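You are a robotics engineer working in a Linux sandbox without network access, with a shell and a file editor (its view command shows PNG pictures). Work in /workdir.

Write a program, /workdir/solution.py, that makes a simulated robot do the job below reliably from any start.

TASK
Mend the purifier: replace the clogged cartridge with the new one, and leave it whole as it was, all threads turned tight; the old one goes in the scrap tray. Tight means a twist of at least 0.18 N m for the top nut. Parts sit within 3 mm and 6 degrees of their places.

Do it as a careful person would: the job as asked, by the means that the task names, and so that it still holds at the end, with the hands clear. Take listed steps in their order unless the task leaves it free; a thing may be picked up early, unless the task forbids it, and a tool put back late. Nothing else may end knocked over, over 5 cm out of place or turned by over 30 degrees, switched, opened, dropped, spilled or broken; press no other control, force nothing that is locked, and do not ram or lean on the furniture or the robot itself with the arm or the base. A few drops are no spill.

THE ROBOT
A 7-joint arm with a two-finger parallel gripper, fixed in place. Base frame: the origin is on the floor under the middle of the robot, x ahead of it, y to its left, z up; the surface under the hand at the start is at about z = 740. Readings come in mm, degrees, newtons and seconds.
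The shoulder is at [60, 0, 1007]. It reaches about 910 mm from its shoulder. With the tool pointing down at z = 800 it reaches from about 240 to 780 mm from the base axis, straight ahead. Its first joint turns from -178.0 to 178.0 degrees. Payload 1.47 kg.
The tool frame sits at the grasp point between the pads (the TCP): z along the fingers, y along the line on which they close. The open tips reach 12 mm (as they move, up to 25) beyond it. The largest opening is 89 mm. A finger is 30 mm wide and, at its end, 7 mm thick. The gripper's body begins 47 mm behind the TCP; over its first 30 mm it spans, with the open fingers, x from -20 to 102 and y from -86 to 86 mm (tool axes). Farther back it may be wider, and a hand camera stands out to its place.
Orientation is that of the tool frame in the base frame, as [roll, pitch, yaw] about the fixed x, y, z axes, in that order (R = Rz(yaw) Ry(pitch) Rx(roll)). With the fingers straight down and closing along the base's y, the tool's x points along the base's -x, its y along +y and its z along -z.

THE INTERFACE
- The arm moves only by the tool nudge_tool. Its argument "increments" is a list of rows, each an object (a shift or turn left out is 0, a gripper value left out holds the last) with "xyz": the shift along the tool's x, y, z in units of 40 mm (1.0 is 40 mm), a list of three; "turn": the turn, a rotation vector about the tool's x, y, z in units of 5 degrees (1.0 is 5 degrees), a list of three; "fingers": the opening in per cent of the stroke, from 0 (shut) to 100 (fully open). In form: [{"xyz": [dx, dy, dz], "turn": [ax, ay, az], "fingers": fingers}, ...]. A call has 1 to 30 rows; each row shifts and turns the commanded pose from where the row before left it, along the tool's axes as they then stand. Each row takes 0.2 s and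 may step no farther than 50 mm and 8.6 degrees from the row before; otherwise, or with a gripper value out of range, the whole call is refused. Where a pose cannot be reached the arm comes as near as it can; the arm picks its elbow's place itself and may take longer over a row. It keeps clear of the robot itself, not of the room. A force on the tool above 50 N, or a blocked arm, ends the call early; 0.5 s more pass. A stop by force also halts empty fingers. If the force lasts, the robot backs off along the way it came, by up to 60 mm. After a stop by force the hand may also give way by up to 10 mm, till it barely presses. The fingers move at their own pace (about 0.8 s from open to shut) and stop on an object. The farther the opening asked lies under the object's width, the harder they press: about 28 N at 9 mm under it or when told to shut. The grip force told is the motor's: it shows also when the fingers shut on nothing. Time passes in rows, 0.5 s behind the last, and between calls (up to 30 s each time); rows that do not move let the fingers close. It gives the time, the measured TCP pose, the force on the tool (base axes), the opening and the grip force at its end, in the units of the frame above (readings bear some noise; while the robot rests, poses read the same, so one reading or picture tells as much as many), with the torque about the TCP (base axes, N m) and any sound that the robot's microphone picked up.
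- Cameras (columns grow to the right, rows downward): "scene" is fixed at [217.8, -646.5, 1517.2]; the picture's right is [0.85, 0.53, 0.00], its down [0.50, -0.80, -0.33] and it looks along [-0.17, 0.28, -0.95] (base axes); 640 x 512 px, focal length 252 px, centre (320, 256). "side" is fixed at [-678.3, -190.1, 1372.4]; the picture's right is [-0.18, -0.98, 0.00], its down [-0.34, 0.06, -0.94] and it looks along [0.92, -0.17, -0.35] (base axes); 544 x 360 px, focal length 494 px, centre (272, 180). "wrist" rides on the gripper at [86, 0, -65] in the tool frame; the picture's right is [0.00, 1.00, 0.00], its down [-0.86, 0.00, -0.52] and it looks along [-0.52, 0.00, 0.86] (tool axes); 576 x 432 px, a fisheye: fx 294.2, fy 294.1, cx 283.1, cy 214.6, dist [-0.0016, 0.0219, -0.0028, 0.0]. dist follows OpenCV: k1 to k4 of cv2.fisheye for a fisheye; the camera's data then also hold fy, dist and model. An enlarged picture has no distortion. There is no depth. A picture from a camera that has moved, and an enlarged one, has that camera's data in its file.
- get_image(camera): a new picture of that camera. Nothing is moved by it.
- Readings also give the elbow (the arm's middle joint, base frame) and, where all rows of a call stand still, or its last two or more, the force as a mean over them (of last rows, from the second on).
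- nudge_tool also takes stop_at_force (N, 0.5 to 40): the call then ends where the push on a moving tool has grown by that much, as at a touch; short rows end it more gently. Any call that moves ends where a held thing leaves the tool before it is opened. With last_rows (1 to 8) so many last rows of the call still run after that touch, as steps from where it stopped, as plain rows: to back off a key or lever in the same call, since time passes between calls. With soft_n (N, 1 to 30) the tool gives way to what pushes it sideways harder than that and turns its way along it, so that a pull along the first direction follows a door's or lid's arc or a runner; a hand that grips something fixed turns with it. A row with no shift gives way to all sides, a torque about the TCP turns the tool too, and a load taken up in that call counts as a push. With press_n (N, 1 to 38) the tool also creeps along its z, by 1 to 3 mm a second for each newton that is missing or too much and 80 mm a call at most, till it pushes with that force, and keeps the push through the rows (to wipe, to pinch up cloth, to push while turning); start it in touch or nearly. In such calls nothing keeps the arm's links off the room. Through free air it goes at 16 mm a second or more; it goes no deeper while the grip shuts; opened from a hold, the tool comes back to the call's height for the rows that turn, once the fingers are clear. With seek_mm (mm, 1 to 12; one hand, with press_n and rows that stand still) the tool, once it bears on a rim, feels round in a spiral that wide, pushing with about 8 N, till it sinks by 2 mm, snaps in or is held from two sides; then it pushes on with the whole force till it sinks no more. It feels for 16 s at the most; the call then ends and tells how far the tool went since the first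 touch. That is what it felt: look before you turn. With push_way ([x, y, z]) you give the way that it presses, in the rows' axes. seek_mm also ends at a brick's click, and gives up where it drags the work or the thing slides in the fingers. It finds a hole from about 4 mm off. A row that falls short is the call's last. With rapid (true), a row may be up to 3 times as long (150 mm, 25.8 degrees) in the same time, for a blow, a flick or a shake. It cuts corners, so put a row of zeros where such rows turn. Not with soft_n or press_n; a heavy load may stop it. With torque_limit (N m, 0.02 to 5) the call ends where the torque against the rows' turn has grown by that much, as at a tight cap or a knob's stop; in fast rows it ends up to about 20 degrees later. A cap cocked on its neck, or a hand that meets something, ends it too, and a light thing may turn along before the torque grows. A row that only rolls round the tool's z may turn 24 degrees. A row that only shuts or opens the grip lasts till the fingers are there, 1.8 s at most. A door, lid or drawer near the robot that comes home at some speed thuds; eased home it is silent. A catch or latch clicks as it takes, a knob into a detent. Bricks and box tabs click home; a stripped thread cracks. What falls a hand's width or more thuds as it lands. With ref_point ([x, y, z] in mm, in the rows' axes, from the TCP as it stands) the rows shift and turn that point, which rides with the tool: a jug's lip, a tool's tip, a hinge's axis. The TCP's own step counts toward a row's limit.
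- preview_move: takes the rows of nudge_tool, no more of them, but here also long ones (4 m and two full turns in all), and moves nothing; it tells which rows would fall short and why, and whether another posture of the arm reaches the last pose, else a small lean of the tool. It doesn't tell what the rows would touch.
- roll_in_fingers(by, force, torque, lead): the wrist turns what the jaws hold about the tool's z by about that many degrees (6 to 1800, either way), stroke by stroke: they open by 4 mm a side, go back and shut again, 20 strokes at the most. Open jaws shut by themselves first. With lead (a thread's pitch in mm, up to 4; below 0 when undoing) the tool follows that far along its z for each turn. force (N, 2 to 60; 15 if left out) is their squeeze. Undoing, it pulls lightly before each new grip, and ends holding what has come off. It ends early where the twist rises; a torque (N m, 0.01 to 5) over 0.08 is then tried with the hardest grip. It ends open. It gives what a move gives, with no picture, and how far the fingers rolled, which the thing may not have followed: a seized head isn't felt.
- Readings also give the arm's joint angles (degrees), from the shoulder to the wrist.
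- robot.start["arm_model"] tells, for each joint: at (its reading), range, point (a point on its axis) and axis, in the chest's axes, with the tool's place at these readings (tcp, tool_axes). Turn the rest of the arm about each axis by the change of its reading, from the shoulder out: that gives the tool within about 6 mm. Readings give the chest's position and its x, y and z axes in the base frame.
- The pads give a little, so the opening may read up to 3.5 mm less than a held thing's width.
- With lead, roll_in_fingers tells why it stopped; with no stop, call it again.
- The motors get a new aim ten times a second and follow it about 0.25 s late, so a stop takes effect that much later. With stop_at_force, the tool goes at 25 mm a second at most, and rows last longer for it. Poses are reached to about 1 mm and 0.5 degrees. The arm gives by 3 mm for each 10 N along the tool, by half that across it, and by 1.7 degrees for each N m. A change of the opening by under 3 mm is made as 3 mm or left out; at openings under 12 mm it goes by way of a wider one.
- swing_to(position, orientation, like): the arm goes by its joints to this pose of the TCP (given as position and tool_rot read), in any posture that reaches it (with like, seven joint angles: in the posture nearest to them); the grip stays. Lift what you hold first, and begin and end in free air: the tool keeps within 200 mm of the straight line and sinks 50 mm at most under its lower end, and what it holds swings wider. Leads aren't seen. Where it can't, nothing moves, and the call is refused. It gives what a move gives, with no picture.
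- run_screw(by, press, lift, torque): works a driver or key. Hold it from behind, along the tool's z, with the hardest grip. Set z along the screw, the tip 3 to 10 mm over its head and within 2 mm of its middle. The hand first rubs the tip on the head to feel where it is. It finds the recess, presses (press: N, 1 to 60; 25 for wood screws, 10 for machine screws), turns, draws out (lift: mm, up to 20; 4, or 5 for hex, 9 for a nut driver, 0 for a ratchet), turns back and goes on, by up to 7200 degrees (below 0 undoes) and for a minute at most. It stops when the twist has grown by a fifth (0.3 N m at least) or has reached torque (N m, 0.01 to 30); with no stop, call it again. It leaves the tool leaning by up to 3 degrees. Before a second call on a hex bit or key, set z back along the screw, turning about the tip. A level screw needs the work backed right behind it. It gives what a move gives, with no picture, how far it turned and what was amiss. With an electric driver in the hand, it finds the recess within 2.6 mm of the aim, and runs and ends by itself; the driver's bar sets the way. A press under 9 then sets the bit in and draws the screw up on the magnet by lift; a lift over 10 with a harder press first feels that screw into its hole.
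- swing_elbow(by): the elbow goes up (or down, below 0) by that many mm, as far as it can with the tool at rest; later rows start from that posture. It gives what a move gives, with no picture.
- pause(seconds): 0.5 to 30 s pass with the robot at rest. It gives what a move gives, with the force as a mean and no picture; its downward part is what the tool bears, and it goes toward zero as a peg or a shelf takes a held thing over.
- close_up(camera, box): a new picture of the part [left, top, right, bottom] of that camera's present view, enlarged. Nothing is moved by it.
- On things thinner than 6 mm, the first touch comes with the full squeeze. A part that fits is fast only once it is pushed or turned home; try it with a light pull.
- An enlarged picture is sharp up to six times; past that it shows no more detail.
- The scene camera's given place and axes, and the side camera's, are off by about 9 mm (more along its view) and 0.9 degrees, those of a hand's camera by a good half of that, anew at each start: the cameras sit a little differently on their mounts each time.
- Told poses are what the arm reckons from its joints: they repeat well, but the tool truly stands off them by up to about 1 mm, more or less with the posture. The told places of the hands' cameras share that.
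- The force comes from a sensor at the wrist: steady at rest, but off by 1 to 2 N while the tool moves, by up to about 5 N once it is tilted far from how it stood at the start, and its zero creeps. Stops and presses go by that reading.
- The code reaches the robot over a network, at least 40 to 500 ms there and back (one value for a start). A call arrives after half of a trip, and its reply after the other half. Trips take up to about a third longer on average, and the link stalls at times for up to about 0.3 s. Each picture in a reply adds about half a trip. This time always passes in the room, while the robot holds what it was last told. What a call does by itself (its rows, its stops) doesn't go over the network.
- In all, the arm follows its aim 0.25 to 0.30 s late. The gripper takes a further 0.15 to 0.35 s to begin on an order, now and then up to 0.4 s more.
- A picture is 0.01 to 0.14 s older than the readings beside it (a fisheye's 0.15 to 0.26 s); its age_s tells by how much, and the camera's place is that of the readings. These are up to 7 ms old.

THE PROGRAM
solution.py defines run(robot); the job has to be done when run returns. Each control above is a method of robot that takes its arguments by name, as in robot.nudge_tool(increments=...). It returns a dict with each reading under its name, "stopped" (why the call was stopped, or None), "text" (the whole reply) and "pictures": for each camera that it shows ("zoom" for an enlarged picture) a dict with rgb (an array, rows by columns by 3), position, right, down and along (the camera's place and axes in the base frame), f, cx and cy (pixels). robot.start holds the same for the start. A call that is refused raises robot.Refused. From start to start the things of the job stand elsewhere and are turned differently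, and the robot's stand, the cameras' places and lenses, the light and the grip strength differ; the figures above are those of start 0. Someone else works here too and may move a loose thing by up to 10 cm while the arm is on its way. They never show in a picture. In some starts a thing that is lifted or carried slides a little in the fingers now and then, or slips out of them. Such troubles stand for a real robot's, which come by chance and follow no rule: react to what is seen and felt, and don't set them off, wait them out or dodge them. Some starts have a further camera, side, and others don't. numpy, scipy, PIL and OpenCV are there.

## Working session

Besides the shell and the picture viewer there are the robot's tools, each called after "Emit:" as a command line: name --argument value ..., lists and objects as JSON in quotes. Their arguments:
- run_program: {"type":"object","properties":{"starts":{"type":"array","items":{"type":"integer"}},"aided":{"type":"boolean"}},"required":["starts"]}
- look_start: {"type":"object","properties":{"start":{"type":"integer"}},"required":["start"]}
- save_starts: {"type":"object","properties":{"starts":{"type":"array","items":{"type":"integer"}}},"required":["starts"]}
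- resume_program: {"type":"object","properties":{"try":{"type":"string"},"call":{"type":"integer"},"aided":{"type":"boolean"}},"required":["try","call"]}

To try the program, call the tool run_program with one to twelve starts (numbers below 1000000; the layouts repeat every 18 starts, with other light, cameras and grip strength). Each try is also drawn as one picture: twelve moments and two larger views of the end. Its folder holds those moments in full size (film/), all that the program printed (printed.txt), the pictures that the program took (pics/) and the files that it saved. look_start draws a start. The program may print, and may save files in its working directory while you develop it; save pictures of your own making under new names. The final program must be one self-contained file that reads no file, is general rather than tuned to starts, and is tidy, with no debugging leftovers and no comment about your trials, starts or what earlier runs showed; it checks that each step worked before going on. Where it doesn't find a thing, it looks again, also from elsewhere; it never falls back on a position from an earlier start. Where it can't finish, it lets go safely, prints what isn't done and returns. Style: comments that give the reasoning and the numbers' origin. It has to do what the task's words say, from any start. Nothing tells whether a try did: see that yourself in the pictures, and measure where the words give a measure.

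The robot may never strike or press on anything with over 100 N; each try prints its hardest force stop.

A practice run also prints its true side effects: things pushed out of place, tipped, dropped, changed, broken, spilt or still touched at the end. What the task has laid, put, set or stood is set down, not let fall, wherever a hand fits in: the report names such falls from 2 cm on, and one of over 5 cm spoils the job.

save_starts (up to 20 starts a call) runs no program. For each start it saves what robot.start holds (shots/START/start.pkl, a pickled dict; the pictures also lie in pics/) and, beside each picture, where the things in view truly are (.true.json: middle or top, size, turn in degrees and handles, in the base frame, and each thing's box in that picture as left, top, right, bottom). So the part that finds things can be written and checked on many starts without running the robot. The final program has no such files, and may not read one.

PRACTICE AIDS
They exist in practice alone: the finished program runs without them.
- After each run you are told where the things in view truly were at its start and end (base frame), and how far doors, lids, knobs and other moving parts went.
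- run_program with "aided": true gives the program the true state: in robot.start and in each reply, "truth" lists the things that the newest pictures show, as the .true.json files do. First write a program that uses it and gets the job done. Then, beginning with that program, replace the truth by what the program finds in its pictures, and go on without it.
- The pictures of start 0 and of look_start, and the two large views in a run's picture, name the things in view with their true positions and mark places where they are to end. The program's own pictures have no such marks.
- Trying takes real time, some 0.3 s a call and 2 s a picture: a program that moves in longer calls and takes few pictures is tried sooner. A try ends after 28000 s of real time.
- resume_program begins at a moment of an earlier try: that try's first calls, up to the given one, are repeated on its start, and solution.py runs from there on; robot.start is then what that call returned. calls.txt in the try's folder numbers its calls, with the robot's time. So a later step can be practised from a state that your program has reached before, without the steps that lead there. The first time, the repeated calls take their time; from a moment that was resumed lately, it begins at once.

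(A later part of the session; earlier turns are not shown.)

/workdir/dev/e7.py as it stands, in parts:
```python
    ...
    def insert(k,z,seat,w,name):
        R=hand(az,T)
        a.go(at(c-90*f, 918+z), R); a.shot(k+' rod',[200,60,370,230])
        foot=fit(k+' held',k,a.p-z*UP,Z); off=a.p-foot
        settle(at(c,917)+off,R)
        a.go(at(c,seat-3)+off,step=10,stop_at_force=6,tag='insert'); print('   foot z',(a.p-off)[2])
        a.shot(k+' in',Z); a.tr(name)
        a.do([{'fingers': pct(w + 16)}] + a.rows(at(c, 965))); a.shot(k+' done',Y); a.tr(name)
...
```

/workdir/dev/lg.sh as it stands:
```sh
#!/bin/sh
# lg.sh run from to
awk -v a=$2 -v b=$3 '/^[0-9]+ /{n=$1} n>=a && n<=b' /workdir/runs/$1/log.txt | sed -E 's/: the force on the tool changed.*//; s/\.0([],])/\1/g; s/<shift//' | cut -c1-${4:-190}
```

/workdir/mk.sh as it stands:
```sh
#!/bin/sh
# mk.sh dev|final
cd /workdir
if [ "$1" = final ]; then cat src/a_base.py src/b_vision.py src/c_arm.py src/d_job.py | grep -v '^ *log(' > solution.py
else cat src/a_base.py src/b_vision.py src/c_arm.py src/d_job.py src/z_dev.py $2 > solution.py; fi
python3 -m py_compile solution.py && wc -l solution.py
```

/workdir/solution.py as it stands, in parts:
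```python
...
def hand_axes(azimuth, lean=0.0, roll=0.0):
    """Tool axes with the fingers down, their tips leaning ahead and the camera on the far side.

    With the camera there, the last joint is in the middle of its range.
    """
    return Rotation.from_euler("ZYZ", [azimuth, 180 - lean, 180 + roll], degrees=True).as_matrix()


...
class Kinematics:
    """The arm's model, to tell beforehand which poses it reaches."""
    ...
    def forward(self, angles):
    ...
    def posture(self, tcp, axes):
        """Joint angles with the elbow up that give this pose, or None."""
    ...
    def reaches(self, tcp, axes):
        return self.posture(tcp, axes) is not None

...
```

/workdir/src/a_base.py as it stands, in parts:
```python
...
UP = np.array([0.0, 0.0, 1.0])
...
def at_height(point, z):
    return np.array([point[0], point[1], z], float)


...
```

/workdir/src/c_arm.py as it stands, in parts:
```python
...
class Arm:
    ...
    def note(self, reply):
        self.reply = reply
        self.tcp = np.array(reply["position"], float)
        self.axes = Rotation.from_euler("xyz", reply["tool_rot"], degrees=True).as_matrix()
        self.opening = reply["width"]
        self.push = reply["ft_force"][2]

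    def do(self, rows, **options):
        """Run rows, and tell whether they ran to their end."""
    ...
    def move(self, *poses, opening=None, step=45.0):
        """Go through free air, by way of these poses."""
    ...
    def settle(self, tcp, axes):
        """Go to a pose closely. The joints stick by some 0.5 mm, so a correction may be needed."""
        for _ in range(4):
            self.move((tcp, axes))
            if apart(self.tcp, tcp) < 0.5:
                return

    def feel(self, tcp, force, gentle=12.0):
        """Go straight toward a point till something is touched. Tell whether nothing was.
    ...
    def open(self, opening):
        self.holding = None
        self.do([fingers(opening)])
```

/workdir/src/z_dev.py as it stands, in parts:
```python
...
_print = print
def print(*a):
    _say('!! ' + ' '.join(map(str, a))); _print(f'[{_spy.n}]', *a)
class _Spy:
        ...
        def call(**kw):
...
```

```bash
cd /workdir && dev/lg.sh 013_start7 1 50 170; dev/lg.sh 013_start7 180 260 260 | grep -v close_up
```

```text
1 t=3.8 swing<survey p=[539.9, 0.2, 1170.1] F=[-0.5, -0.1, 0.4] w=88.8  
2 t=5.0 swing<survey p=[539.9, -0.1, 1170.1] F=[-0.4, -0.2, 0.1] w=88.8  
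3 get_image wide<survey new c [718, -246, 778]; press [708, 50, 866]; filte [708, 50, 836]; top n [708, 50, 910]; clogg [708, 50, 818]; scrap [708, 340, 744]
  find [712.3  46.8 740.7] 0.53
4 t=8.3 move<confirm<survey p=[682.6, 45.9, 976.2] F=[-0.4, -0.1, 0.3] w=88.8  
5 close_up zoom<confirm<survey new c [718, -246, 778]; press [708, 50, 866]; filte [708, 50, 836]; top n [708, 50, 910]; clogg [708, 50, 818]; scrap [708, 340, 744]; scra
  find [710.3  47.  747.9] 0.50
6 t=10.9 move<confirm<survey p=[690, 45.7, 962.5] F=[-0.1, -0.1, 0.2] w=88.8  
7 close_up zoom<confirm<survey new c [718, -246, 778]; press [708, 50, 866]; filte [708, 50, 836]; top n [708, 50, 910]; clogg [708, 50, 818]; scrap [708, 340, 744]; scra
8 t=13.4 roll<confirm<survey p=[690.3, 45.6, 962.9] F=[-0.2, -0.3, 0.1] w=88.8  
9 close_up zoom<confirm<survey new c [718, -246, 778]; press [708, 50, 866]; filte [708, 50, 836]; top n [708, 50, 910]; clogg [708, 50, 818]; scrap [708, 340, 744]; scra
10 t=16.9 roll<confirm<survey p=[690.5, 45.4, 962.9] F=[-0.1, -0.2, -0.1] w=88.8  
11 close_up zoom<confirm<survey new c [718, -246, 778]; press [708, 50, 866]; filte [708, 50, 836]; top n [708, 50, 910]; clogg [708, 50, 818]; scrap [708, 340, 744]; scr
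  calibrate [707.6  49.3 738.9] 0.69 [-1.74, 3.18, 10.08, 0.19, -0.31, 0.04]
  find_tray [707.6 335.8 742.9]
  find [ 717.7 -247.   738.6] 0.78
12 t=20.6 move<unscrew p=[707.4, 50.1, 937.5] F=[0.1, -0.3, 0.1] w=68.0  
13 t=21.9 move<settle<unscrew p=[707.2, 48.8, 925.7] F=[-0.1, -0.1, -0.1] w=68.0  
14 t=23.3 move<settle<unscrew p=[708, 49.8, 925] F=[0, -0.2, 0] w=68.0  
15 t=24.7 move<settle<unscrew p=[707.3, 48.8, 924.6] F=[0, -0.1, -0.1] w=68.0  
16 t=26.0 move<settle<unscrew p=[707.8, 49.9, 925.8] F=[-0.2, -0.3, 0] w=68.0  
17 t=28.2 close<grip<unscrew p=[707.6, 50.1, 925.9] F=[-0.5, -0.3, 0.1] w=35.6  
18 t=31.9 stroke<unscrew p=[707.5, 50.7, 927] F=[-2.3, 1.8, -0.8] w=35.6  
19 t=33.7 feel<comes_off<unscrew p=[707.5, 50.7, 927] F=[-0.3, 0.9, 0.1] w=35.6 stopped in row 5
20 t=37.9 regrip<unscrew p=[708.1, 47.9, 926.1] F=[-0.3, -0.2, -0.3] w=45.6  
21 t=39.4 close<grip<regrip<unscrew p=[707.3, 49.9, 926.7] F=[-3.2, 1.2, 1] w=35.6  
22 t=43.2 stroke<unscrew p=[707.3, 50.5, 927.6] F=[-1.3, 2.9, -1.1] w=35.6  
23 t=45.0 feel<comes_off<unscrew p=[707.3, 50.5, 927.6] F=[-0.2, 0.6, 0] w=35.6 stopped in row 6
24 t=49.2 regrip<unscrew p=[707.8, 48.5, 927.2] F=[-0.2, -0.4, 0] w=45.6  
25 t=51.1 close<grip<regrip<unscrew p=[707.8, 50, 927.9] F=[1, 2.3, -0.1] w=35.6  
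26 t=54.8 stroke<unscrew p=[707.7, 50.4, 928.9] F=[2.2, 3, -1] w=35.6  
27 t=56.7 feel<comes_off<unscrew p=[707.7, 50.4, 928.9] F=[0.5, 1.3, 0.5] w=35.6 stopped in row 6
28 t=60.9 regrip<unscrew p=[707.6, 48.6, 928.7] F=[0, -0.3, -0.3] w=45.6  
29 t=63.0 close<grip<regrip<unscrew p=[707, 49.7, 928.6] F=[-0.8, 0.4, 0.1] w=35.6  
30 t=66.7 stroke<unscrew p=[707.1, 50.7, 929.8] F=[-2, 2.3, -0.7] w=35.6  
31 t=68.7 feel<comes_off<unscrew p=[707.2, 50.7, 929.8] F=[-0.5, 0.7, 0] w=35.6 stopped in row 6
32 t=73.2 regrip<unscrew p=[707.3, 49.4, 929.6] F=[0.4, -0.1, 0.2] w=45.6  
33 t=75.3 close<grip<regrip<unscrew p=[707, 49.5, 929.3] F=[0.1, -0.4, 0.3] w=35.6  
34 t=79.1 stroke<unscrew p=[707.2, 50.7, 930.3] F=[-2.4, 2.5, -0.5] w=35.6  
35 t=80.8 feel<comes_off<unscrew p=[707.2, 50.7, 930.3] F=[-0.1, 2.1, 0.1] w=35.6 stopped in row 5
36 t=85.0 regrip<unscrew p=[707.7, 47.2, 931] F=[-0.1, -0.2, 0.5] w=45.6  
37 t=86.9 close<grip<regrip<unscrew p=[706.5, 49.3, 931.3] F=[-2.8, 0.9, 0.6] w=35.6  
38 t=90.7 stroke<unscrew p=[706.7, 50.8, 932.3] F=[-4.3, 3.6, -0.7] w=35.6  
39 t=92.5 feel<comes_off<unscrew p=[706.7, 50.8, 932.3] F=[-0.6, 0.4, -0.2] w=35.6 stopped in row 6
40 t=96.9 regrip<unscrew p=[707, 49.2, 931.8] F=[0, -0.4, 0] w=45.6  
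41 t=98.2 close<grip<regrip<unscrew p=[707, 49.5, 931.7] F=[-0.6, 0.2, 0.4] w=35.6  
42 t=102.0 stroke<unscrew p=[706.9, 50.6, 932.8] F=[-1.9, 2.6, -1] w=35.6  
43 t=103.8 feel<comes_off<unscrew p=[706.9, 50.6, 932.8] F=[-0.8, 0.7, -0.4] w=35.6 stopped in row 6
44 t=108.1 regrip<unscrew p=[707.9, 48.9, 932.4] F=[-0.2, -0.3, 0.1] w=45.6  
45 t=109.5 close<grip<regrip<unscrew p=[707.5, 50, 932.2] F=[-1.3, 0.9, 0.5] w=35.6  
46 t=113.2 stroke<unscrew p=[707.7, 49.9, 934] F=[0.4, 2.4, -0.7] w=35.6  
47 t=115.4 feel<comes_off<unscrew p=[707.8, 49.4, 938.6] F=[0.1, -0.2, -0.3] w=35.6  
48 t=116.8 move<unscrew p=[707.7, 49.5, 942.9] F=[0.2, -0.3, -0.4] w=35.6  
49 t=119.3 roll<unscrew p=[707.9, 49.4, 942.9] F=[0, -0.4, -0.2] w=35.6  
50 t=121.9 move<travel<carry<put_aside p=[514.3, 112, 946.2] F=[-0.1, -0.3, -0.3] w=35.6  
180 t=356.2 feel<thread_on p=[709.8, 49.7, 936.8] F=[0.1, 0.2, 0.9] w=35.6 stopped in row 9
  seat top nut 1.32
181 t=360.0 stroke<screw p=[709.4, 50.8, 936] F=[1.5, 2.5, 1] w=35.6  
182 t=364.1 regrip<screw p=[707.4, 47, 930.4] F=[-0.2, -0.4, 0.1] w=45.6  
183 t=365.7 close<grip<regrip<screw p=[708.7, 49.9, 930.9] F=[3, 2.2, -0.1] w=35.2  
184 t=369.4 stroke<screw p=[708.6, 50.5, 929.9] F=[3.5, 3.5, 1.2] w=35.2  
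185 t=374.2 regrip<screw p=[706.7, 45.9, 928.1] F=[0.1, -0.3, 0.3] w=45.2  
186 t=376.2 close<grip<regrip<screw p=[707.6, 50.3, 929.2] F=[6.3, 4.5, -0.1] w=35.6  
187 t=379.9 stroke<screw p=[707.7, 50, 928.5] F=[2.7, 3.1, 0.6] w=36.0  
188 t=384.5 regrip<screw p=[706.4, 45.7, 927] F=[0.3, 0.1, 0] w=46.0  
189 t=386.0 close<grip<regrip<screw p=[707.4, 50.5, 928.1] F=[2.5, 5, 0.4] w=35.6  
190 t=389.8 stroke<screw p=[707.7, 49.9, 927.4] F=[2.7, 3.8, 0.9] w=36.0  
191 t=394.4 regrip<screw p=[706.3, 45.7, 925.5] F=[0.2, 0.1, -0.2] w=46.0  
192 t=396.3 close<grip<regrip<screw p=[707.7, 50.3, 926.8] F=[6.2, 6.5, -0.1] w=35.6  
193 t=400.1 stroke<screw p=[708, 50.1, 926.3] F=[3.9, 5.4, 0.6] w=35.6  
194 t=404.7 regrip<screw p=[705.6, 45.1, 925.3] F=[1.5, 1.1, -0.5] w=46.0  
195 t=406.2 close<grip<regrip<screw p=[707.5, 50.5, 926.5] F=[3.6, 7.3, 0.4] w=34.8  
196 t=410.0 stroke<screw p=[707.2, 49.8, 925.7] F=[3.5, 6.9, 2] w=34.8  
197 t=415.3 regrip<screw p=[706.7, 45.1, 923.9] F=[1.9, 1, 1.3] w=46.4  
198 t=417.4 close<grip<regrip<screw p=[707.6, 50.3, 925] F=[7.6, 7.4, 0.8] w=35.6  
199 t=462.2 screw p=[707.9, 50.8, 925.1] F=[0.1, -0.4, 0] w=52.8 the twist at the wrist rose to the torque asked for 
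  roll 195.9]
chest position: [0, -0, 1007.1]
chest axes: [[1, 0, 0], [0, 1, 0], [0, 0, 1]]
fingers rolled: 619.0
strokes: 5
stopped: the twist at the wrist rose to the torque asked for
200 t=463.2 open<screw p=[707.9, 50.8, 925.2] F=[0.2, -0.4, 0] w=52.8  
201 t=464.6 move<screw p=[707.9, 50.8, 940.5] F=[0, -0.1, 0] w=52.8  
!! The purifier is mended.
```

```bash
cd /workdir && dev/lg.sh 013_start7 172 180 170 | grep -v close_up; cat > dev/x1.py <<'EOF'

class _A(Arm):
    def __init__(s, robot):
        s.robot = robot; s.holding = None; s.note(robot.start)
def show(tag, a):
    r = a.reply
    tr = [(t['name'][:7], t.get('centre', t.get('top')), t.get('tilt')) for t in r.get('truth', []) if t['name'] in ('top nut', 'purifier base')]
    _print(tag, 't', r['time_s'], r['position'], r['tool_rot'], 'F', r['ft_force'], 'w', r['width'], 'J7', r['joint angles'][6], '|', r['stopped'], '|', r['text'].split('chest axes')[1].split('\n', 1)[-1].replace('\n', '; ')[:260], tr)
def _run(robot):
    a = _A(robot)
    rod = np.array([707.7, 50.0, 943.0]); axes = a.axes
    for off in ((2.5, 0), (0, -3.5), (-3, 3), (4.5, 1)):
        a.settle(rod + [*off, 0], axes)
        a.feel(a.tcp - 14 * UP, 4); show(f'touch {off}', a)
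        a.do([{}] * 3, press_n=8, seek_mm=6); show('seek', a)
        a.note(robot.get_image(camera='wrist') | {k: a.reply[k] for k in ('position', 'tool_rot', 'width', 'ft_force', 'joint angles', 'text', 'stopped')}); show('img', a)
        if off != (4.5, 1):
            a.move((at_height(a.tcp, 943), a.axes))
    for i in range(6):
        a.note(robot.roll_in_fingers(by=1800, lead=1.25, torque=0.4)); show('roll', a)
        if a.reply['stopped']: break
    a.note(robot.roll_in_fingers(by=180, lead=1.25, torque=0.4)); show('again', a)
EOF
./mk.sh dev dev/x1.py
```

```text
172 t=343.2 feel<lift<take p=[587.1, 129.3, 775.1] F=[0, -0.2, -0.2] w=35.6  
173 t=346.0 move<travel<carry<thread_on p=[633.2, 44.3, 947.4] F=[0, -0.5, -0.2] w=35.6  
  find [707.7  49.3 738.8] 0.95
  hold top nut: same d=[ 2.1  0.4 -1.7] tip=0.0 m=0.23 | moved d=[1.2 0.6 2.5] tip=2.2 m=0.59
176 t=348.5 move<thread_on p=[707.3, 49.6, 945.8] F=[-0.2, -0.2, -0.3] w=35.6  
177 t=351.0 roll<thread_on p=[707.2, 49.7, 945.5] F=[-0.1, -0.3, -0.3] w=35.6  
178 t=352.4 move<settle<thread_on p=[709.9, 47.5, 945.6] F=[-0.1, -0.4, -0.1] w=35.6  
179 t=353.7 move<settle<thread_on p=[709.7, 48.8, 945.2] F=[-0.2, -0.4, 0] w=35.6  
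180 t=356.2 feel<thread_on p=[709.8, 49.7, 936.8] F=[0.1, 0.2, 0.9] w=35.6 stopped in row 9
  seat top nut 1.32
1195 solution.py
```

Emit:
resume_program --try "013_start7" --call 179 --aided true

```text
start 7: the program ran to its end; ended at 375 s after 4 calls; force stops 0; side effects: purifier nut is still touched; picture: runs/014_start7/film.png
truly, at the start (base frame, mm): new cartridge middle [718.0, -246.0, 778.0], turned 154.0 degrees; pressure plate middle [708.0, 50.0, 866.0], turned -90.0 degrees; filter housing middle [708.0, 50.0, 836.0], turned -90.0 degrees; top nut middle [708.0, 50.0, 910.0], turned -90.0 degrees; clogged cartridge middle [708.0, 50.0, 818.0], turned -90.0 degrees; scrap tray top [708.0, 340.0, 744.0], turned -90.0 degrees
truly, at the end (base frame, mm): new cartridge middle [708.0, 50.0, 818.0], turned 178.0 degrees; pressure plate middle [708.0, 50.0, 866.0], turned -91.0 degrees; filter housing middle [708.0, 50.0, 836.0], turned -90.0 degrees; top nut middle [708.0, 50.0, 917.0], turned 148.0 degrees; clogged cartridge middle [707.0, 341.0, 782.0], turned -67.0 degrees; scrap tray top [708.0, 340.0, 744.0], turned -90.0 degrees; purifier base middle [718.0, 0.0, 825.0], turned -90.0 degrees; scrap tray middle [708.0, 340.0, 752.0], turned -90.0 degrees; leaflet middle [1067.0, 74.0, 873.0], turned -92.0 degrees
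touch (2.5, 0) t 356.9 [709.6, 49.8, 937.1] [-179.1, -1.5, 154.6] F [-0.1, -0.2, 0.5] w 35.6 J7 -142.1 | stopped in row 5: the force on the tool changed by as much as was asked; the commanded pose now lies on the row's line, as far along as the tool got | stopped in row 5: the force on the tool changed by as much as was asked; the commanded pose now lies on the row's line, as far along as the tool got [('top nut', [708.0, 50.0, 917.0], 0), ('purifie', [718.0, 0.0, 825.0], 0)]
seek t 374.3 [709.7, 49.6, 936.4] [-179.5, -0.8, 155.3] F [0.6, -1.0, 8.7] w 35.6 J7 -142.6 | None | : [[1.0, 0.0, 0.0002], [0.0, 1.0, 0.0], [-0.0002, 0.0, 1.0]] [('top nut', [708.0, 50.0, 917.0], 0), ('purifie', [718.0, 0.0, 825.0], 0)]
[4] Traceback (most recent call last):
  File "solution.py", line 1189, in _run
    a.note(robot.get_image(camera='wrist') | {k: a.reply[k] for k in ('position', 'tool_rot', 'width', 'ft_force', 'joint angles', 'text', 'stopped')}); show('img', a)
                                                                                                                                                         ~~~~^^^^^^^^^^
  File "solution.py", line 1181, in show
    _print(tag, 't', r['time_s'], r['position'], r['tool_rot'], 'F', r['ft_force'], 'w', r['width'], 'J7', r['joint angles'][6], '|', r['stopped'], '|', r['text'].split('chest axes')[1].split('\n', 1)[-1].replace('\n', '; ')[:260], tr)
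                     ~^^^^^^^^^^
KeyError: 'time_s'

calls 4, real 45 s
```

```bash
cd /workdir && python3 - <<'EOF'
import pickle
s,c=pickle.load(open('runs/014_start7/calls.pkl','rb'))
print(c[2][1]); print(c[2][2]['text']); print([k for k in c[2][2]])
print([k for k in s])
EOF
sed -i '/get_image/d' dev/x1.py
sed -i 's/rod = np.array(\[707.7, 50.0, 943.0\])/rod = np.array([709.7, 49.7, 943.0])/' dev/x1.py
sed -i "s/r\['text'\].split('chest axes')\[1\].split('\\\\n', 1)\[-1\].replace('\\\\n', '; ')\[:260\]/{k: v for k, v in r.items() if k not in KNOWN}/" dev/x1.py
sed -i "1a KNOWN = ('time_s','position','tool_rot','ft_force','moment','width','finger_force','joint angles','elbow','chest position','chest axes','text','stopped','pictures','truth','mean force')" dev/x1.py
cat dev/x1.py | head -10; ./mk.sh dev dev/x1.py
```

```text
{'increments': [{}, {}, {}], 'press_n': 8, 'seek_mm': 6}
time_s: 374.3
position: [709.7, 49.6, 936.4]
tool_rot: [-179.5, -0.8, 155.3]
ft_force: [0.6, -1.0, 8.7]
mean force: [0.75, -0.19, 7.34]
moment: [0.16, -0.1, -0.04]
width: 35.6
finger_force: 23.7
joint angles: [-10.7, 42.5, 25.5, 64.3, -17.2, 77.7, -142.6]
elbow: [292.8, -20.9, 1191.0]
joints allow a turn about the tool's z of: [340.0, -40.0]
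the tool went since the first touch: [-0.2, 0.0, -0.5]
chest position: [-0.2, -0.0, 1007.1]
chest axes: [[1.0, 0.0, 0.0002], [0.0, 1.0, 0.0], [-0.0002, 0.0, 1.0]]
['stopped', 'text', 'time_s', 'position', 'tool_rot', 'ft_force', 'mean force', 'moment', 'width', 'finger_force', 'joint angles', 'elbow', "joints allow a turn about the tool's z of", 'the tool went since the first touch', 'chest position', 'chest axes', 'truth', 'pictures']
['stopped', 'text', 'time_s', 'position', 'tool_rot', 'ft_force', 'mean force', 'moment', 'width', 'finger_force', 'joint angles', 'elbow', "joints allow a turn about the tool's z of", 'chest position', 'chest axes', 'truth', 'pictures', 'arm_model']

KNOWN = ('time_s','position','tool_rot','ft_force','moment','width','finger_force','joint angles','elbow','chest position','chest axes','text','stopped','pictures','truth','mean force')
class _A(Arm):
    def __init__(s, robot):
        s.robot = robot; s.holding = None; s.note(robot.start)
def show(tag, a):
    r = a.reply
    tr = [(t['name'][:7], t.get('centre', t.get('top')), t.get('tilt')) for t in r.get('truth', []) if t['name'] in ('top nut', 'purifier base')]
    _print(tag, 't', r['time_s'], r['position'], r['tool_rot'], 'F', r['ft_force'], 'w', r['width'], 'J7', r['joint angles'][6], '|', r['stopped'], '|', {k: v for k, v in r.items() if k not in KNOWN}, tr)
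def _run(robot):
1195 solution.py
```

Emit:
resume_program --try "013_start7" --call 179 --aided true

```text
start 7: the program ran to its end; ended at 578 s after 20 calls; force stops 0; side effects: none; picture: runs/015_start7/film.png
truly, at the start (base frame, mm): new cartridge middle [718.0, -246.0, 778.0], turned 154.0 degrees; pressure plate middle [708.0, 50.0, 866.0], turned -90.0 degrees; filter housing middle [708.0, 50.0, 836.0], turned -90.0 degrees; top nut middle [708.0, 50.0, 910.0], turned -90.0 degrees; clogged cartridge middle [708.0, 50.0, 818.0], turned -90.0 degrees; scrap tray top [708.0, 340.0, 744.0], turned -90.0 degrees
truly, at the end (base frame, mm): new cartridge middle [708.0, 50.0, 818.0], turned 178.0 degrees; pressure plate middle [708.0, 50.0, 866.0], turned -91.0 degrees; filter housing middle [708.0, 50.0, 836.0], turned -90.0 degrees; top nut middle [708.0, 50.0, 910.0], turned 111.0 degrees; clogged cartridge middle [707.0, 341.0, 782.0], turned -67.0 degrees; scrap tray top [708.0, 340.0, 744.0], turned -90.0 degrees; purifier base middle [718.0, 0.0, 825.0], turned -90.0 degrees; scrap tray middle [708.0, 340.0, 752.0], turned -90.0 degrees; leaflet middle [1067.0, 74.0, 873.0], turned -92.0 degrees
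1, 0.7] w 35.6 J7 -142.1 | stopped in row 3: it sank and bears again, or is held from two sides; the commanded pose is now the measured one | {"joints allow a turn about the tool's z of": [340.0, -40.0], 'the tool went since the first touch': [2.3, -3.1, -3.8], 'stopped in row 3': 'it sank and bears again, or is held from two sides; the commanded pose is now the measured one'} [('top nut', [708.0, 50.0, 917.0], 0), ('purifie', [718.0, 0.0, 825.0], 0)]
touch (4.5, 1) t 396.8 [714.1, 50.4, 938.4] [-178.7, -1.4, 154.6] F [-0.2, -0.4, 0.7] w 34.8 J7 -142.1 | stopped in row 7: the force on the tool changed by as much as was asked; the commanded pose now lies on the row's line, as far along as the tool got | {"joints allow a turn about the tool's z of": [340.0, -40.0], 'stopped in row 7': "the force on the tool changed by as much as was asked; the commanded pose now lies on the row's line, as far along as the tool got"} [('top nut', [712.0, 51.0, 921.0], 1), ('purifie', [718.0, 0.0, 825.0], 0)]
seek t 406.5 [709.8, 49.7, 934.6] [-179.0, -1.3, 154.4] F [-0.4, -1.1, 0.7] w 34.8 J7 -141.8 | stopped in row 3: it sank and bears again, or is held from two sides; the commanded pose is now the measured one | {"joints allow a turn about the tool's z of": [340.0, -40.0], 'the tool went since the first touch': [-4.4, -0.7, -3.7], 'stopped in row 3': 'it sank and bears again, or is held from two sides; the commanded pose is now the measured one'} [('top nut', [708.0, 50.0, 917.0], 0), ('purifie', [718.0, 0.0, 825.0], 0)]
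roll t 475.7 [708.0, 50.7, 931.2] [179.5, -1.2, -156.2] F [0.1, -0.4, 0.1] w 52.0 J7 152.4 | None | {'fingers rolled': 1210.0, 'strokes': 7} [('top nut', [708.0, 50.0, 913.0], 0), ('purifie', [718.0, 0.0, 825.0], 0)]
roll t 540.2 [708.6, 50.1, 929.3] [179.0, -0.5, -166.7] F [0.3, -0.4, 0.1] w 52.0 J7 161.9 | None | {'fingers rolled': 910.0, 'strokes': 6} [('top nut', [708.0, 50.0, 910.0], 0), ('purifie', [718.0, 0.0, 825.0], 0)]
roll t 564.6 [708.0, 50.2, 929.0] [-179.2, 0.8, 12.3] F [0.1, -0.3, 0.2] w 52.0 J7 -6.9 | the twist at the wrist rose to the torque asked for | {'fingers rolled': 40.0, 'strokes': 2} [('top nut', [708.0, 50.0, 910.0], 0), ('purifie', [718.0, 0.0, 825.0], 0)]
again t 577.6 [708.9, 50.2, 928.9] [-179.6, 0.7, 6.3] F [0.2, -0.3, 0.0] w 52.4 J7 -1.1 | the twist at the wrist rose to the torque asked for | {'fingers rolled': 1.0, 'strokes': 2} [('top nut', [708.0, 50.0, 910.0], 0), ('purifie', [718.0, 0.0, 825.0], 0)]
calls 20, real 418 s
```

```bash
cd /workdir && cut -c1-420 runs/015_start7/printed.txt | sed -E 's/\| stopped in row [0-9]+: (.{30})[^|]*\|/| \1 |/; s/"joints allow[^]]*\],//' | cut -c1-260 | head -8
```

```text
touch (2.5, 0) t 356.9 [711.8, 49.6, 940.2] [-179.0, -1.6, 154.6] F [-0.3, -0.3, 0.5] w 35.6 J7 -142.2 | the force on the tool changed  | { 'stopped in row 5': "the force on the tool changed by as much as was asked; the commanded pose now lie
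seek t 364.6 [709.7, 49.9, 935.6] [-179.4, -1.1, 154.7] F [-1.5, -0.6, 1.3] w 35.6 J7 -142.1 | it sank and bears again, or is | { 'the tool went since the first touch': [-2.6, 0.1, -4.2], 'stopped in row 3': 'it sank and bears again, or is held from two sides;
touch (0, -3.5) t 369.0 [710.1, 46.8, 939.1] [-179.2, -1.5, 154.7] F [0.0, -0.3, 0.5] w 35.6 J7 -142.5 | the force on the tool changed  | { 'stopped in row 4': "the force on the tool changed by as much as was asked; the commanded pose now lie
seek t 376.6 [709.8, 49.9, 935.4] [-179.4, -1.4, 154.6] F [-0.8, -0.7, 1.1] w 35.6 J7 -142.0 | it sank and bears again, or is | { 'the tool went since the first touch': [-0.7, 2.9, -3.9], 'stopped in row 3': 'it sank and bears again, or is held from two sides;
touch (-3, 3) t 381.2 [706.9, 52.7, 938.8] [-178.7, -1.6, 154.6] F [0.0, -0.3, 0.6] w 35.6 J7 -141.7 | the force on the tool changed  | { 'stopped in row 5': "the force on the tool changed by as much as was asked; the commanded pose now lies 
seek t 390.3 [709.6, 49.7, 935.0] [-179.3, -1.6, 154.6] F [-1.5, -1.1, 0.7] w 35.6 J7 -142.1 | it sank and bears again, or is | { 'the tool went since the first touch': [2.3, -3.1, -3.8], 'stopped in row 3': 'it sank and bears again, or is held from two sides;
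touch (4.5, 1) t 396.8 [714.1, 50.4, 938.4] [-178.7, -1.4, 154.6] F [-0.2, -0.4, 0.7] w 34.8 J7 -142.1 | the force on the tool changed  | { 'stopped in row 7': "the force on the tool changed by as much as was asked; the commanded pose now lie
seek t 406.5 [709.8, 49.7, 934.6] [-179.0, -1.3, 154.4] F [-0.4, -1.1, 0.7] w 34.8 J7 -141.8 | it sank and bears again, or is | { 'the tool went since the first touch': [-4.4, -0.7, -3.7], 'stopped in row 3': 'it sank and bears again, or is held from two sides
```

```bash
cd /workdir && cat dev/m.py | head -20; grep -n "T1[0-9][0-9]" runs/013_start8/log.txt | cut -c1-60 | head; cat > dev/pic.py <<'EOF'
# pic.py out.png size run:call[:x0,y0,x1,y1] ...
import sys,pickle,numpy as np,cv2
from PIL import Image
out,size=sys.argv[1],int(sys.argv[2]); tiles=[]; cache={}
for spec in sys.argv[3:]:
    p=spec.split(':')
    if p[0] not in cache: cache={p[0]:pickle.load(open(f'/workdir/runs/{p[0]}/calls.pkl','rb'))[1]}
    im=list(cache[p[0]][int(p[1])-1][2]['pictures'].values())[0]['rgb']
    if len(p)>2:
        x0,y0,x1,y1=map(int,p[2].split(',')); im=im[y0:y1,x0:x1]
    k=size/max(im.shape[:2]); im=cv2.resize(im,None,fx=k,fy=k,interpolation=cv2.INTER_AREA if k<1 else cv2.INTER_CUBIC)
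    t=np.zeros((size,size,3),np.uint8); t[:im.shape[0],:im.shape[1]]=(255*(im[:size,:size]/255.)**0.75).astype(np.uint8)
    cv2.putText(t,spec.split('_')[-1][:14],(3,14),0,0.45,(255,255,0),1); tiles.append(t)
n=min(len(tiles),1300//size)
while len(tiles)%n: tiles.append(tiles[0]*0)
Image.fromarray(np.vstack([np.hstack(tiles[i:i+n]) for i in range(0,len(tiles),n)])).save(out)
EOF
grep -E "^[0-9]+ (close_up|get_image)" runs/013_start8/log.txt | cut -c1-50 | tr '\n' ';' | cut -c1-2500
```

```text
import sys
from PIL import Image
out=sys.argv[1]; cols=int(sys.argv[2]); fs=sys.argv[3:]
ims=[Image.open(f).convert('RGB') for f in fs]
w=max(i.width for i in ims); h=max(i.height for i in ims)
M=Image.new('RGB',(w*cols,h*((len(ims)+cols-1)//cols)))
for j,i in enumerate(ims): M.paste(i,(j%cols*w,j//cols*h))
M.save(out)
102:92 get_image wide<look_down<search<locate<take new c [50
105:94 get_image wide<look_down<search<locate<take new c [50
108:96 close_up zoom<take<shift new c [503.0, -534.0, 778.0]
115:102 get_image wide<put_aside<shift new c [503.0, -534.0,
117:104 close_up zoom<check_hold<set_down<put_aside<shift ne
123:109 close_up zoom<set_down<put_aside<shift new c [503.0,
129:114 close_up zoom<take<shift new c [503.0, -534.0, 778.0
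136:120 close_up zoom<check_hold<lift<take<shift new c [503.
139:122 get_image wide<put_aside<shift new c [503.0, -534.0,
141:124 close_up zoom<check_hold<set_down<put_aside<shift ne
3 get_image wide<survey new c [503.0, -534.0, 778.;6 get_image wide<survey new c [503.0, -534.0, 778.;9 get_image wide<survey new c [503.0, -534.0, 778.;11 close_up zoom<confirm<survey new c [503.0, -534;13 close_up zoom<confirm<survey new c [503.0, -534;15 close_up zoom<confirm<survey new c [503.0, -534;17 close_up zoom<confirm<survey new c [503.0, -534;64 get_image wide<put_aside<shift new c [503.0, -5;66 close_up zoom<check_hold<set_down<put_aside<shi;70 get_image wide<put_aside<shift new c [503.0, -5;72 get_image wide<put_aside<shift new c [503.0, -5;74 get_image wide<put_aside<shift new c [503.0, -5;76 get_image wide<put_aside<shift new c [503.0, -5;78 get_image wide<put_aside<shift new c [503.0, -5;80 get_image wide<put_aside<shift new c [503.0, -5;82 get_image wide<put_aside<shift new c [503.0, -5;84 get_image wide<put_aside<shift new c [503.0, -5;86 get_image wide<put_aside<shift new c [503.0, -5;88 get_image wide<put_aside<shift new c [503.0, -5;92 get_image wide<look_down<search<locate<take new;94 get_image wide<look_down<search<locate<take new;96 close_up zoom<take<shift new c [503.0, -534.0, ;102 get_image wide<put_aside<shift new c [503.0, -;104 close_up zoom<check_hold<set_down<put_aside<sh;109 close_up zoom<set_down<put_aside<shift new c [;114 close_up zoom<take<shift new c [503.0, -534.0,;120 close_up zoom<check_hold<lift<take<shift new c;122 get_image wide<put_aside<shift new c [503.0, -;124 close_up zoom<check_hold<set_down<put_aside<sh;129 close_up zoom<set_down<put_aside<shift new c [;131 close_up zoom<take<shift new c [503.0, -534.0,;137 close_up zoom<check_hold<lift<take<shift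 new c;139 get_image wide<put_aside<shift new c [503.0, -;141 close_up zoom<check_hold<set_down<put_aside<sh;146 close_up zoom<set_down<put_aside<shift new c [;148 close_up zoom<take<shift new c [503.0, -534.0,;154 close_up zoom<check_hold<lift<take<shift new c;156 get_image wide<scrap<shift new c [503.0, -534.;158 get_image wide<look_down<search<scrap<shift ne;160 get_image wide<look_down<search<scrap<shift ne;162 close_up zoom<check_hold<set_down<scrap<shift ;167 close_up zoom<set_down<scrap<shift new c [503.;169 get_image wide<look_down<search<locate<take ne;171 close_up zoom<take<shift new c [503.0, -534.0,;178 close_up zoom<thread_on<shift new c [541.0, -2;179 close_up zoom<check_hold<thread_on<shift new c;188 get_image wide<look_down<search<locate<take ne;190 close_up zoom<take<shift new c [603.0, -248.0,;197 close_up zoom<thread_on<shift new c [603.0, -2;1
```

```bash
cd /workdir && python3 dev/pic.py /tmp/a.png 320 013_start8:96 013_start8:104 013_start8:109 013_start7:169 013_start7:175 013_start8:114 013_start8:120 013_start8:131 013_start8:148 013_start8:171 013_start8:154 013_start6:79 2>&1 | tail -3; grep -E "^(16[6-9]|17[0-5]) " runs/013_start7/log.txt | cut -c1-40
```

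```text
    im=list(cache[p[0]][int(p[1])-1][2]['pictures'].values())[0]['rgb']
       ~~~~~~~~~~~~~~~~~~~~~~~~~~~~~~~~~~~~~~~~~~~~~~~~~~~~~~^^^
IndexError: list index out of range
166 get_image wide<look_down<search<loca
167 t=333.7 move<travel<take<shift p=[58
168 close_up zoom<take<shift new c [708.
169 t=335.5 move<settle<take<shift p=[58
170 t=338.8 feel<take<shift p=[586.8, 12
171 t=340.7 close<grip<take<shift p=[587
172 t=343.2 feel<lift<take<shift p=[587.
173 t=346.0 move<travel<carry<thread_on<
174 close_up zoom<thread_on<shift new c 
175 close_up zoom<check_hold<thread_on<s
```

```bash
cd /workdir && python3 dev/pic.py /tmp/a.png 320 013_start8:96 013_start8:104 013_start8:109 013_start7:168 013_start7:175 013_start8:114 013_start8:120 013_start8:131 013_start8:148 013_start8:171 013_start8:154 013_start6:79 2>&1 | tail -3
```

```text
(no output)
```

View /tmp/a.png

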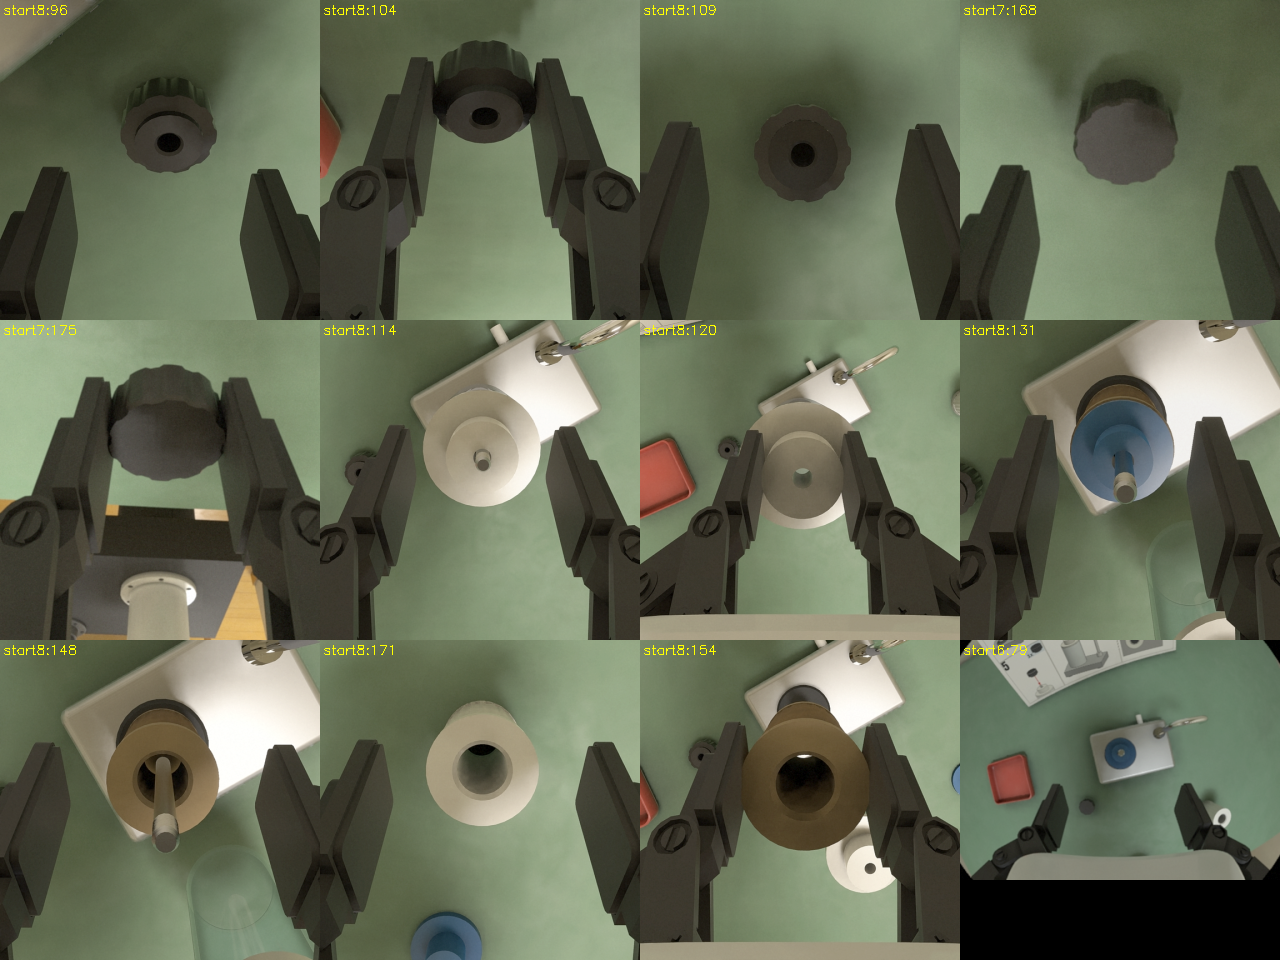

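```bash
cd /workdir && ./mk.sh dev && cat > dev/k2.py <<'EOF'
import sys,pickle; sys.path.insert(0,'/workdir')
import solution as S, numpy as np
from solution import *
import builtins; print=builtins.print
s,c=pickle.load(open('runs/013_start6/calls.pkl','rb'))
for t in c[80][2]['truth']:
    if 'hous' in t['name']: print(t)
print(s['arm_model']['range'])
K=Kinematics(s)
for lean,z in ((68,765),(68,840),(68,1000),(-22,770),(-22,860),(-22,960),(-22,1030),(-11,770),(0,770),(0,950),(0,965),(45,810),(45,1000)):
    ok=[r for r in range(200,960,10) if K.reaches(np.array([60+r,0,z]),hand_axes(0,lean))]
    r=580; a=K.posture(np.array([60+r,0,z]),hand_axes(0,lean))
    print(lean,z,ok[0] if ok else None,ok[-1] if ok else None, None if a is None else (np.round(a), np.round((K.forward(a)[2][5]-[60+r,0,z])@hand_axes(0,lean)), np.round(K.forward(a)[2][5])))
for turn in (0,45,90,135,160,170,180,-170):
    print(turn,[(lean,[ (ok[0],ok[-1]) if ok else None for ok in [[r for r in range(240,900,20) if K.reaches(np.array([60+r,0,z]),hand_axes(turn,lean))] for z in (770,960)]]) for lean in (-22,0)])
EOF
python3 dev/k2.py
```

```text
1173 solution.py
{'name': 'filter housing', 'centre': [198.0, -315.0, 804.0], 'size': [72.0, 72.0, 128.0], 'yaw': -152.0, 'tilt': 180, 'foot_top_z': [740.0, 868.0]}
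[[-175.0, 175.0], [-116.0, 118.0], [-175.0, 175.0], [-3.0, 181.0], [-175.0, 175.0], [-95.0, 178.0], [-175.0, 175.0]]
68 765 450 860 (array([  0.,  55.,  -0., 129.,   0., -72.,   0.]), array([ -76.,    0., -247.]), array([383.,  -0., 787.]))
68 840 400 880 (array([  0.,  39.,  -0., 137.,   0., -65.,   0.]), array([ -76.,    0., -247.]), array([383.,  -0., 862.]))
68 1000 400 900 (array([  0.,   8.,   0., 144.,   0., -40.,   0.]), array([ -76.,    0., -247.]), array([ 383.,   -0., 1022.]))
-22 770 200 620 (array([ 0., 54.,  0., 67.,  0., 81.,  0.]), array([ -76.,    0., -247.]), array([ 662.,   -0., 1027.]))
-22 860 200 610 (array([ 0., 48.,  0., 62., -0., 92.,  0.]), array([ -76.,    0., -247.]), array([ 662.,   -0., 1117.]))
-22 960 200 590 (array([  0.,  49.,   0.,  44.,  -0., 109.,   0.]), array([ -76.,    0., -247.]), array([ 662.,   -0., 1217.]))
-22 1030 200 560 None
-11 770 200 670 (array([ 0., 43.,  0., 86.,  0., 62.,  0.]), array([ -76.,    0., -247.]), array([ 613.,   -0., 1027.]))
0 770 210 720 (array([  0.,  36.,   0., 101.,   0.,  43.,   0.]), array([ -76.,    0., -247.]), array([ 564.,   -0., 1017.]))
0 950 200 690 (array([ 0., 22.,  0., 91., -0., 67.,  0.]), array([ -76.,    0., -247.]), array([ 564.,   -0., 1197.]))
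0 965 200 690 (array([ 0., 21.,  0., 89., -0., 69.,  0.]), array([ -76.,    0., -247.]), array([ 564.,   -0., 1212.]))
45 810 340 870 (array([  0.,  28.,   0., 136.,   0., -29.,   0.]), array([ -76.,    0., -247.]), array([412.,  -0., 931.]))
45 1000 300 860 (array([  0.,  -0.,   0., 134.,  -0.,   1.,   0.]), array([ -76.,    0., -247.]), array([ 412.,   -0., 1121.]))
0 [(-22, [(240, 620), (240, 580)]), (0, [(240, 720), (240, 680)])]
45 [(-22, [(240, 640), (240, 620)]), (0, [(240, 720), (240, 680)])]
90 [(-22, [(240, 700), (240, 680)]), (0, [(240, 720), (240, 680)])]
135 [(-22, [(240, 780), (240, 760)]), (0, [(240, 720), (240, 680)])]
160 [(-22, [(280, 800), (240, 780)]), (0, [(240, 720), (240, 680)])]
170 [(-22, [(380, 800), (240, 780)]), (0, [(240, 720), (240, 680)])]
180 [(-22, [(420, 680), (240, 260)]), (0, [None, None])]
-170 [(-22, [(380, 800), (240, 780)]), (0, [(240, 720), (240, 680)])]
```

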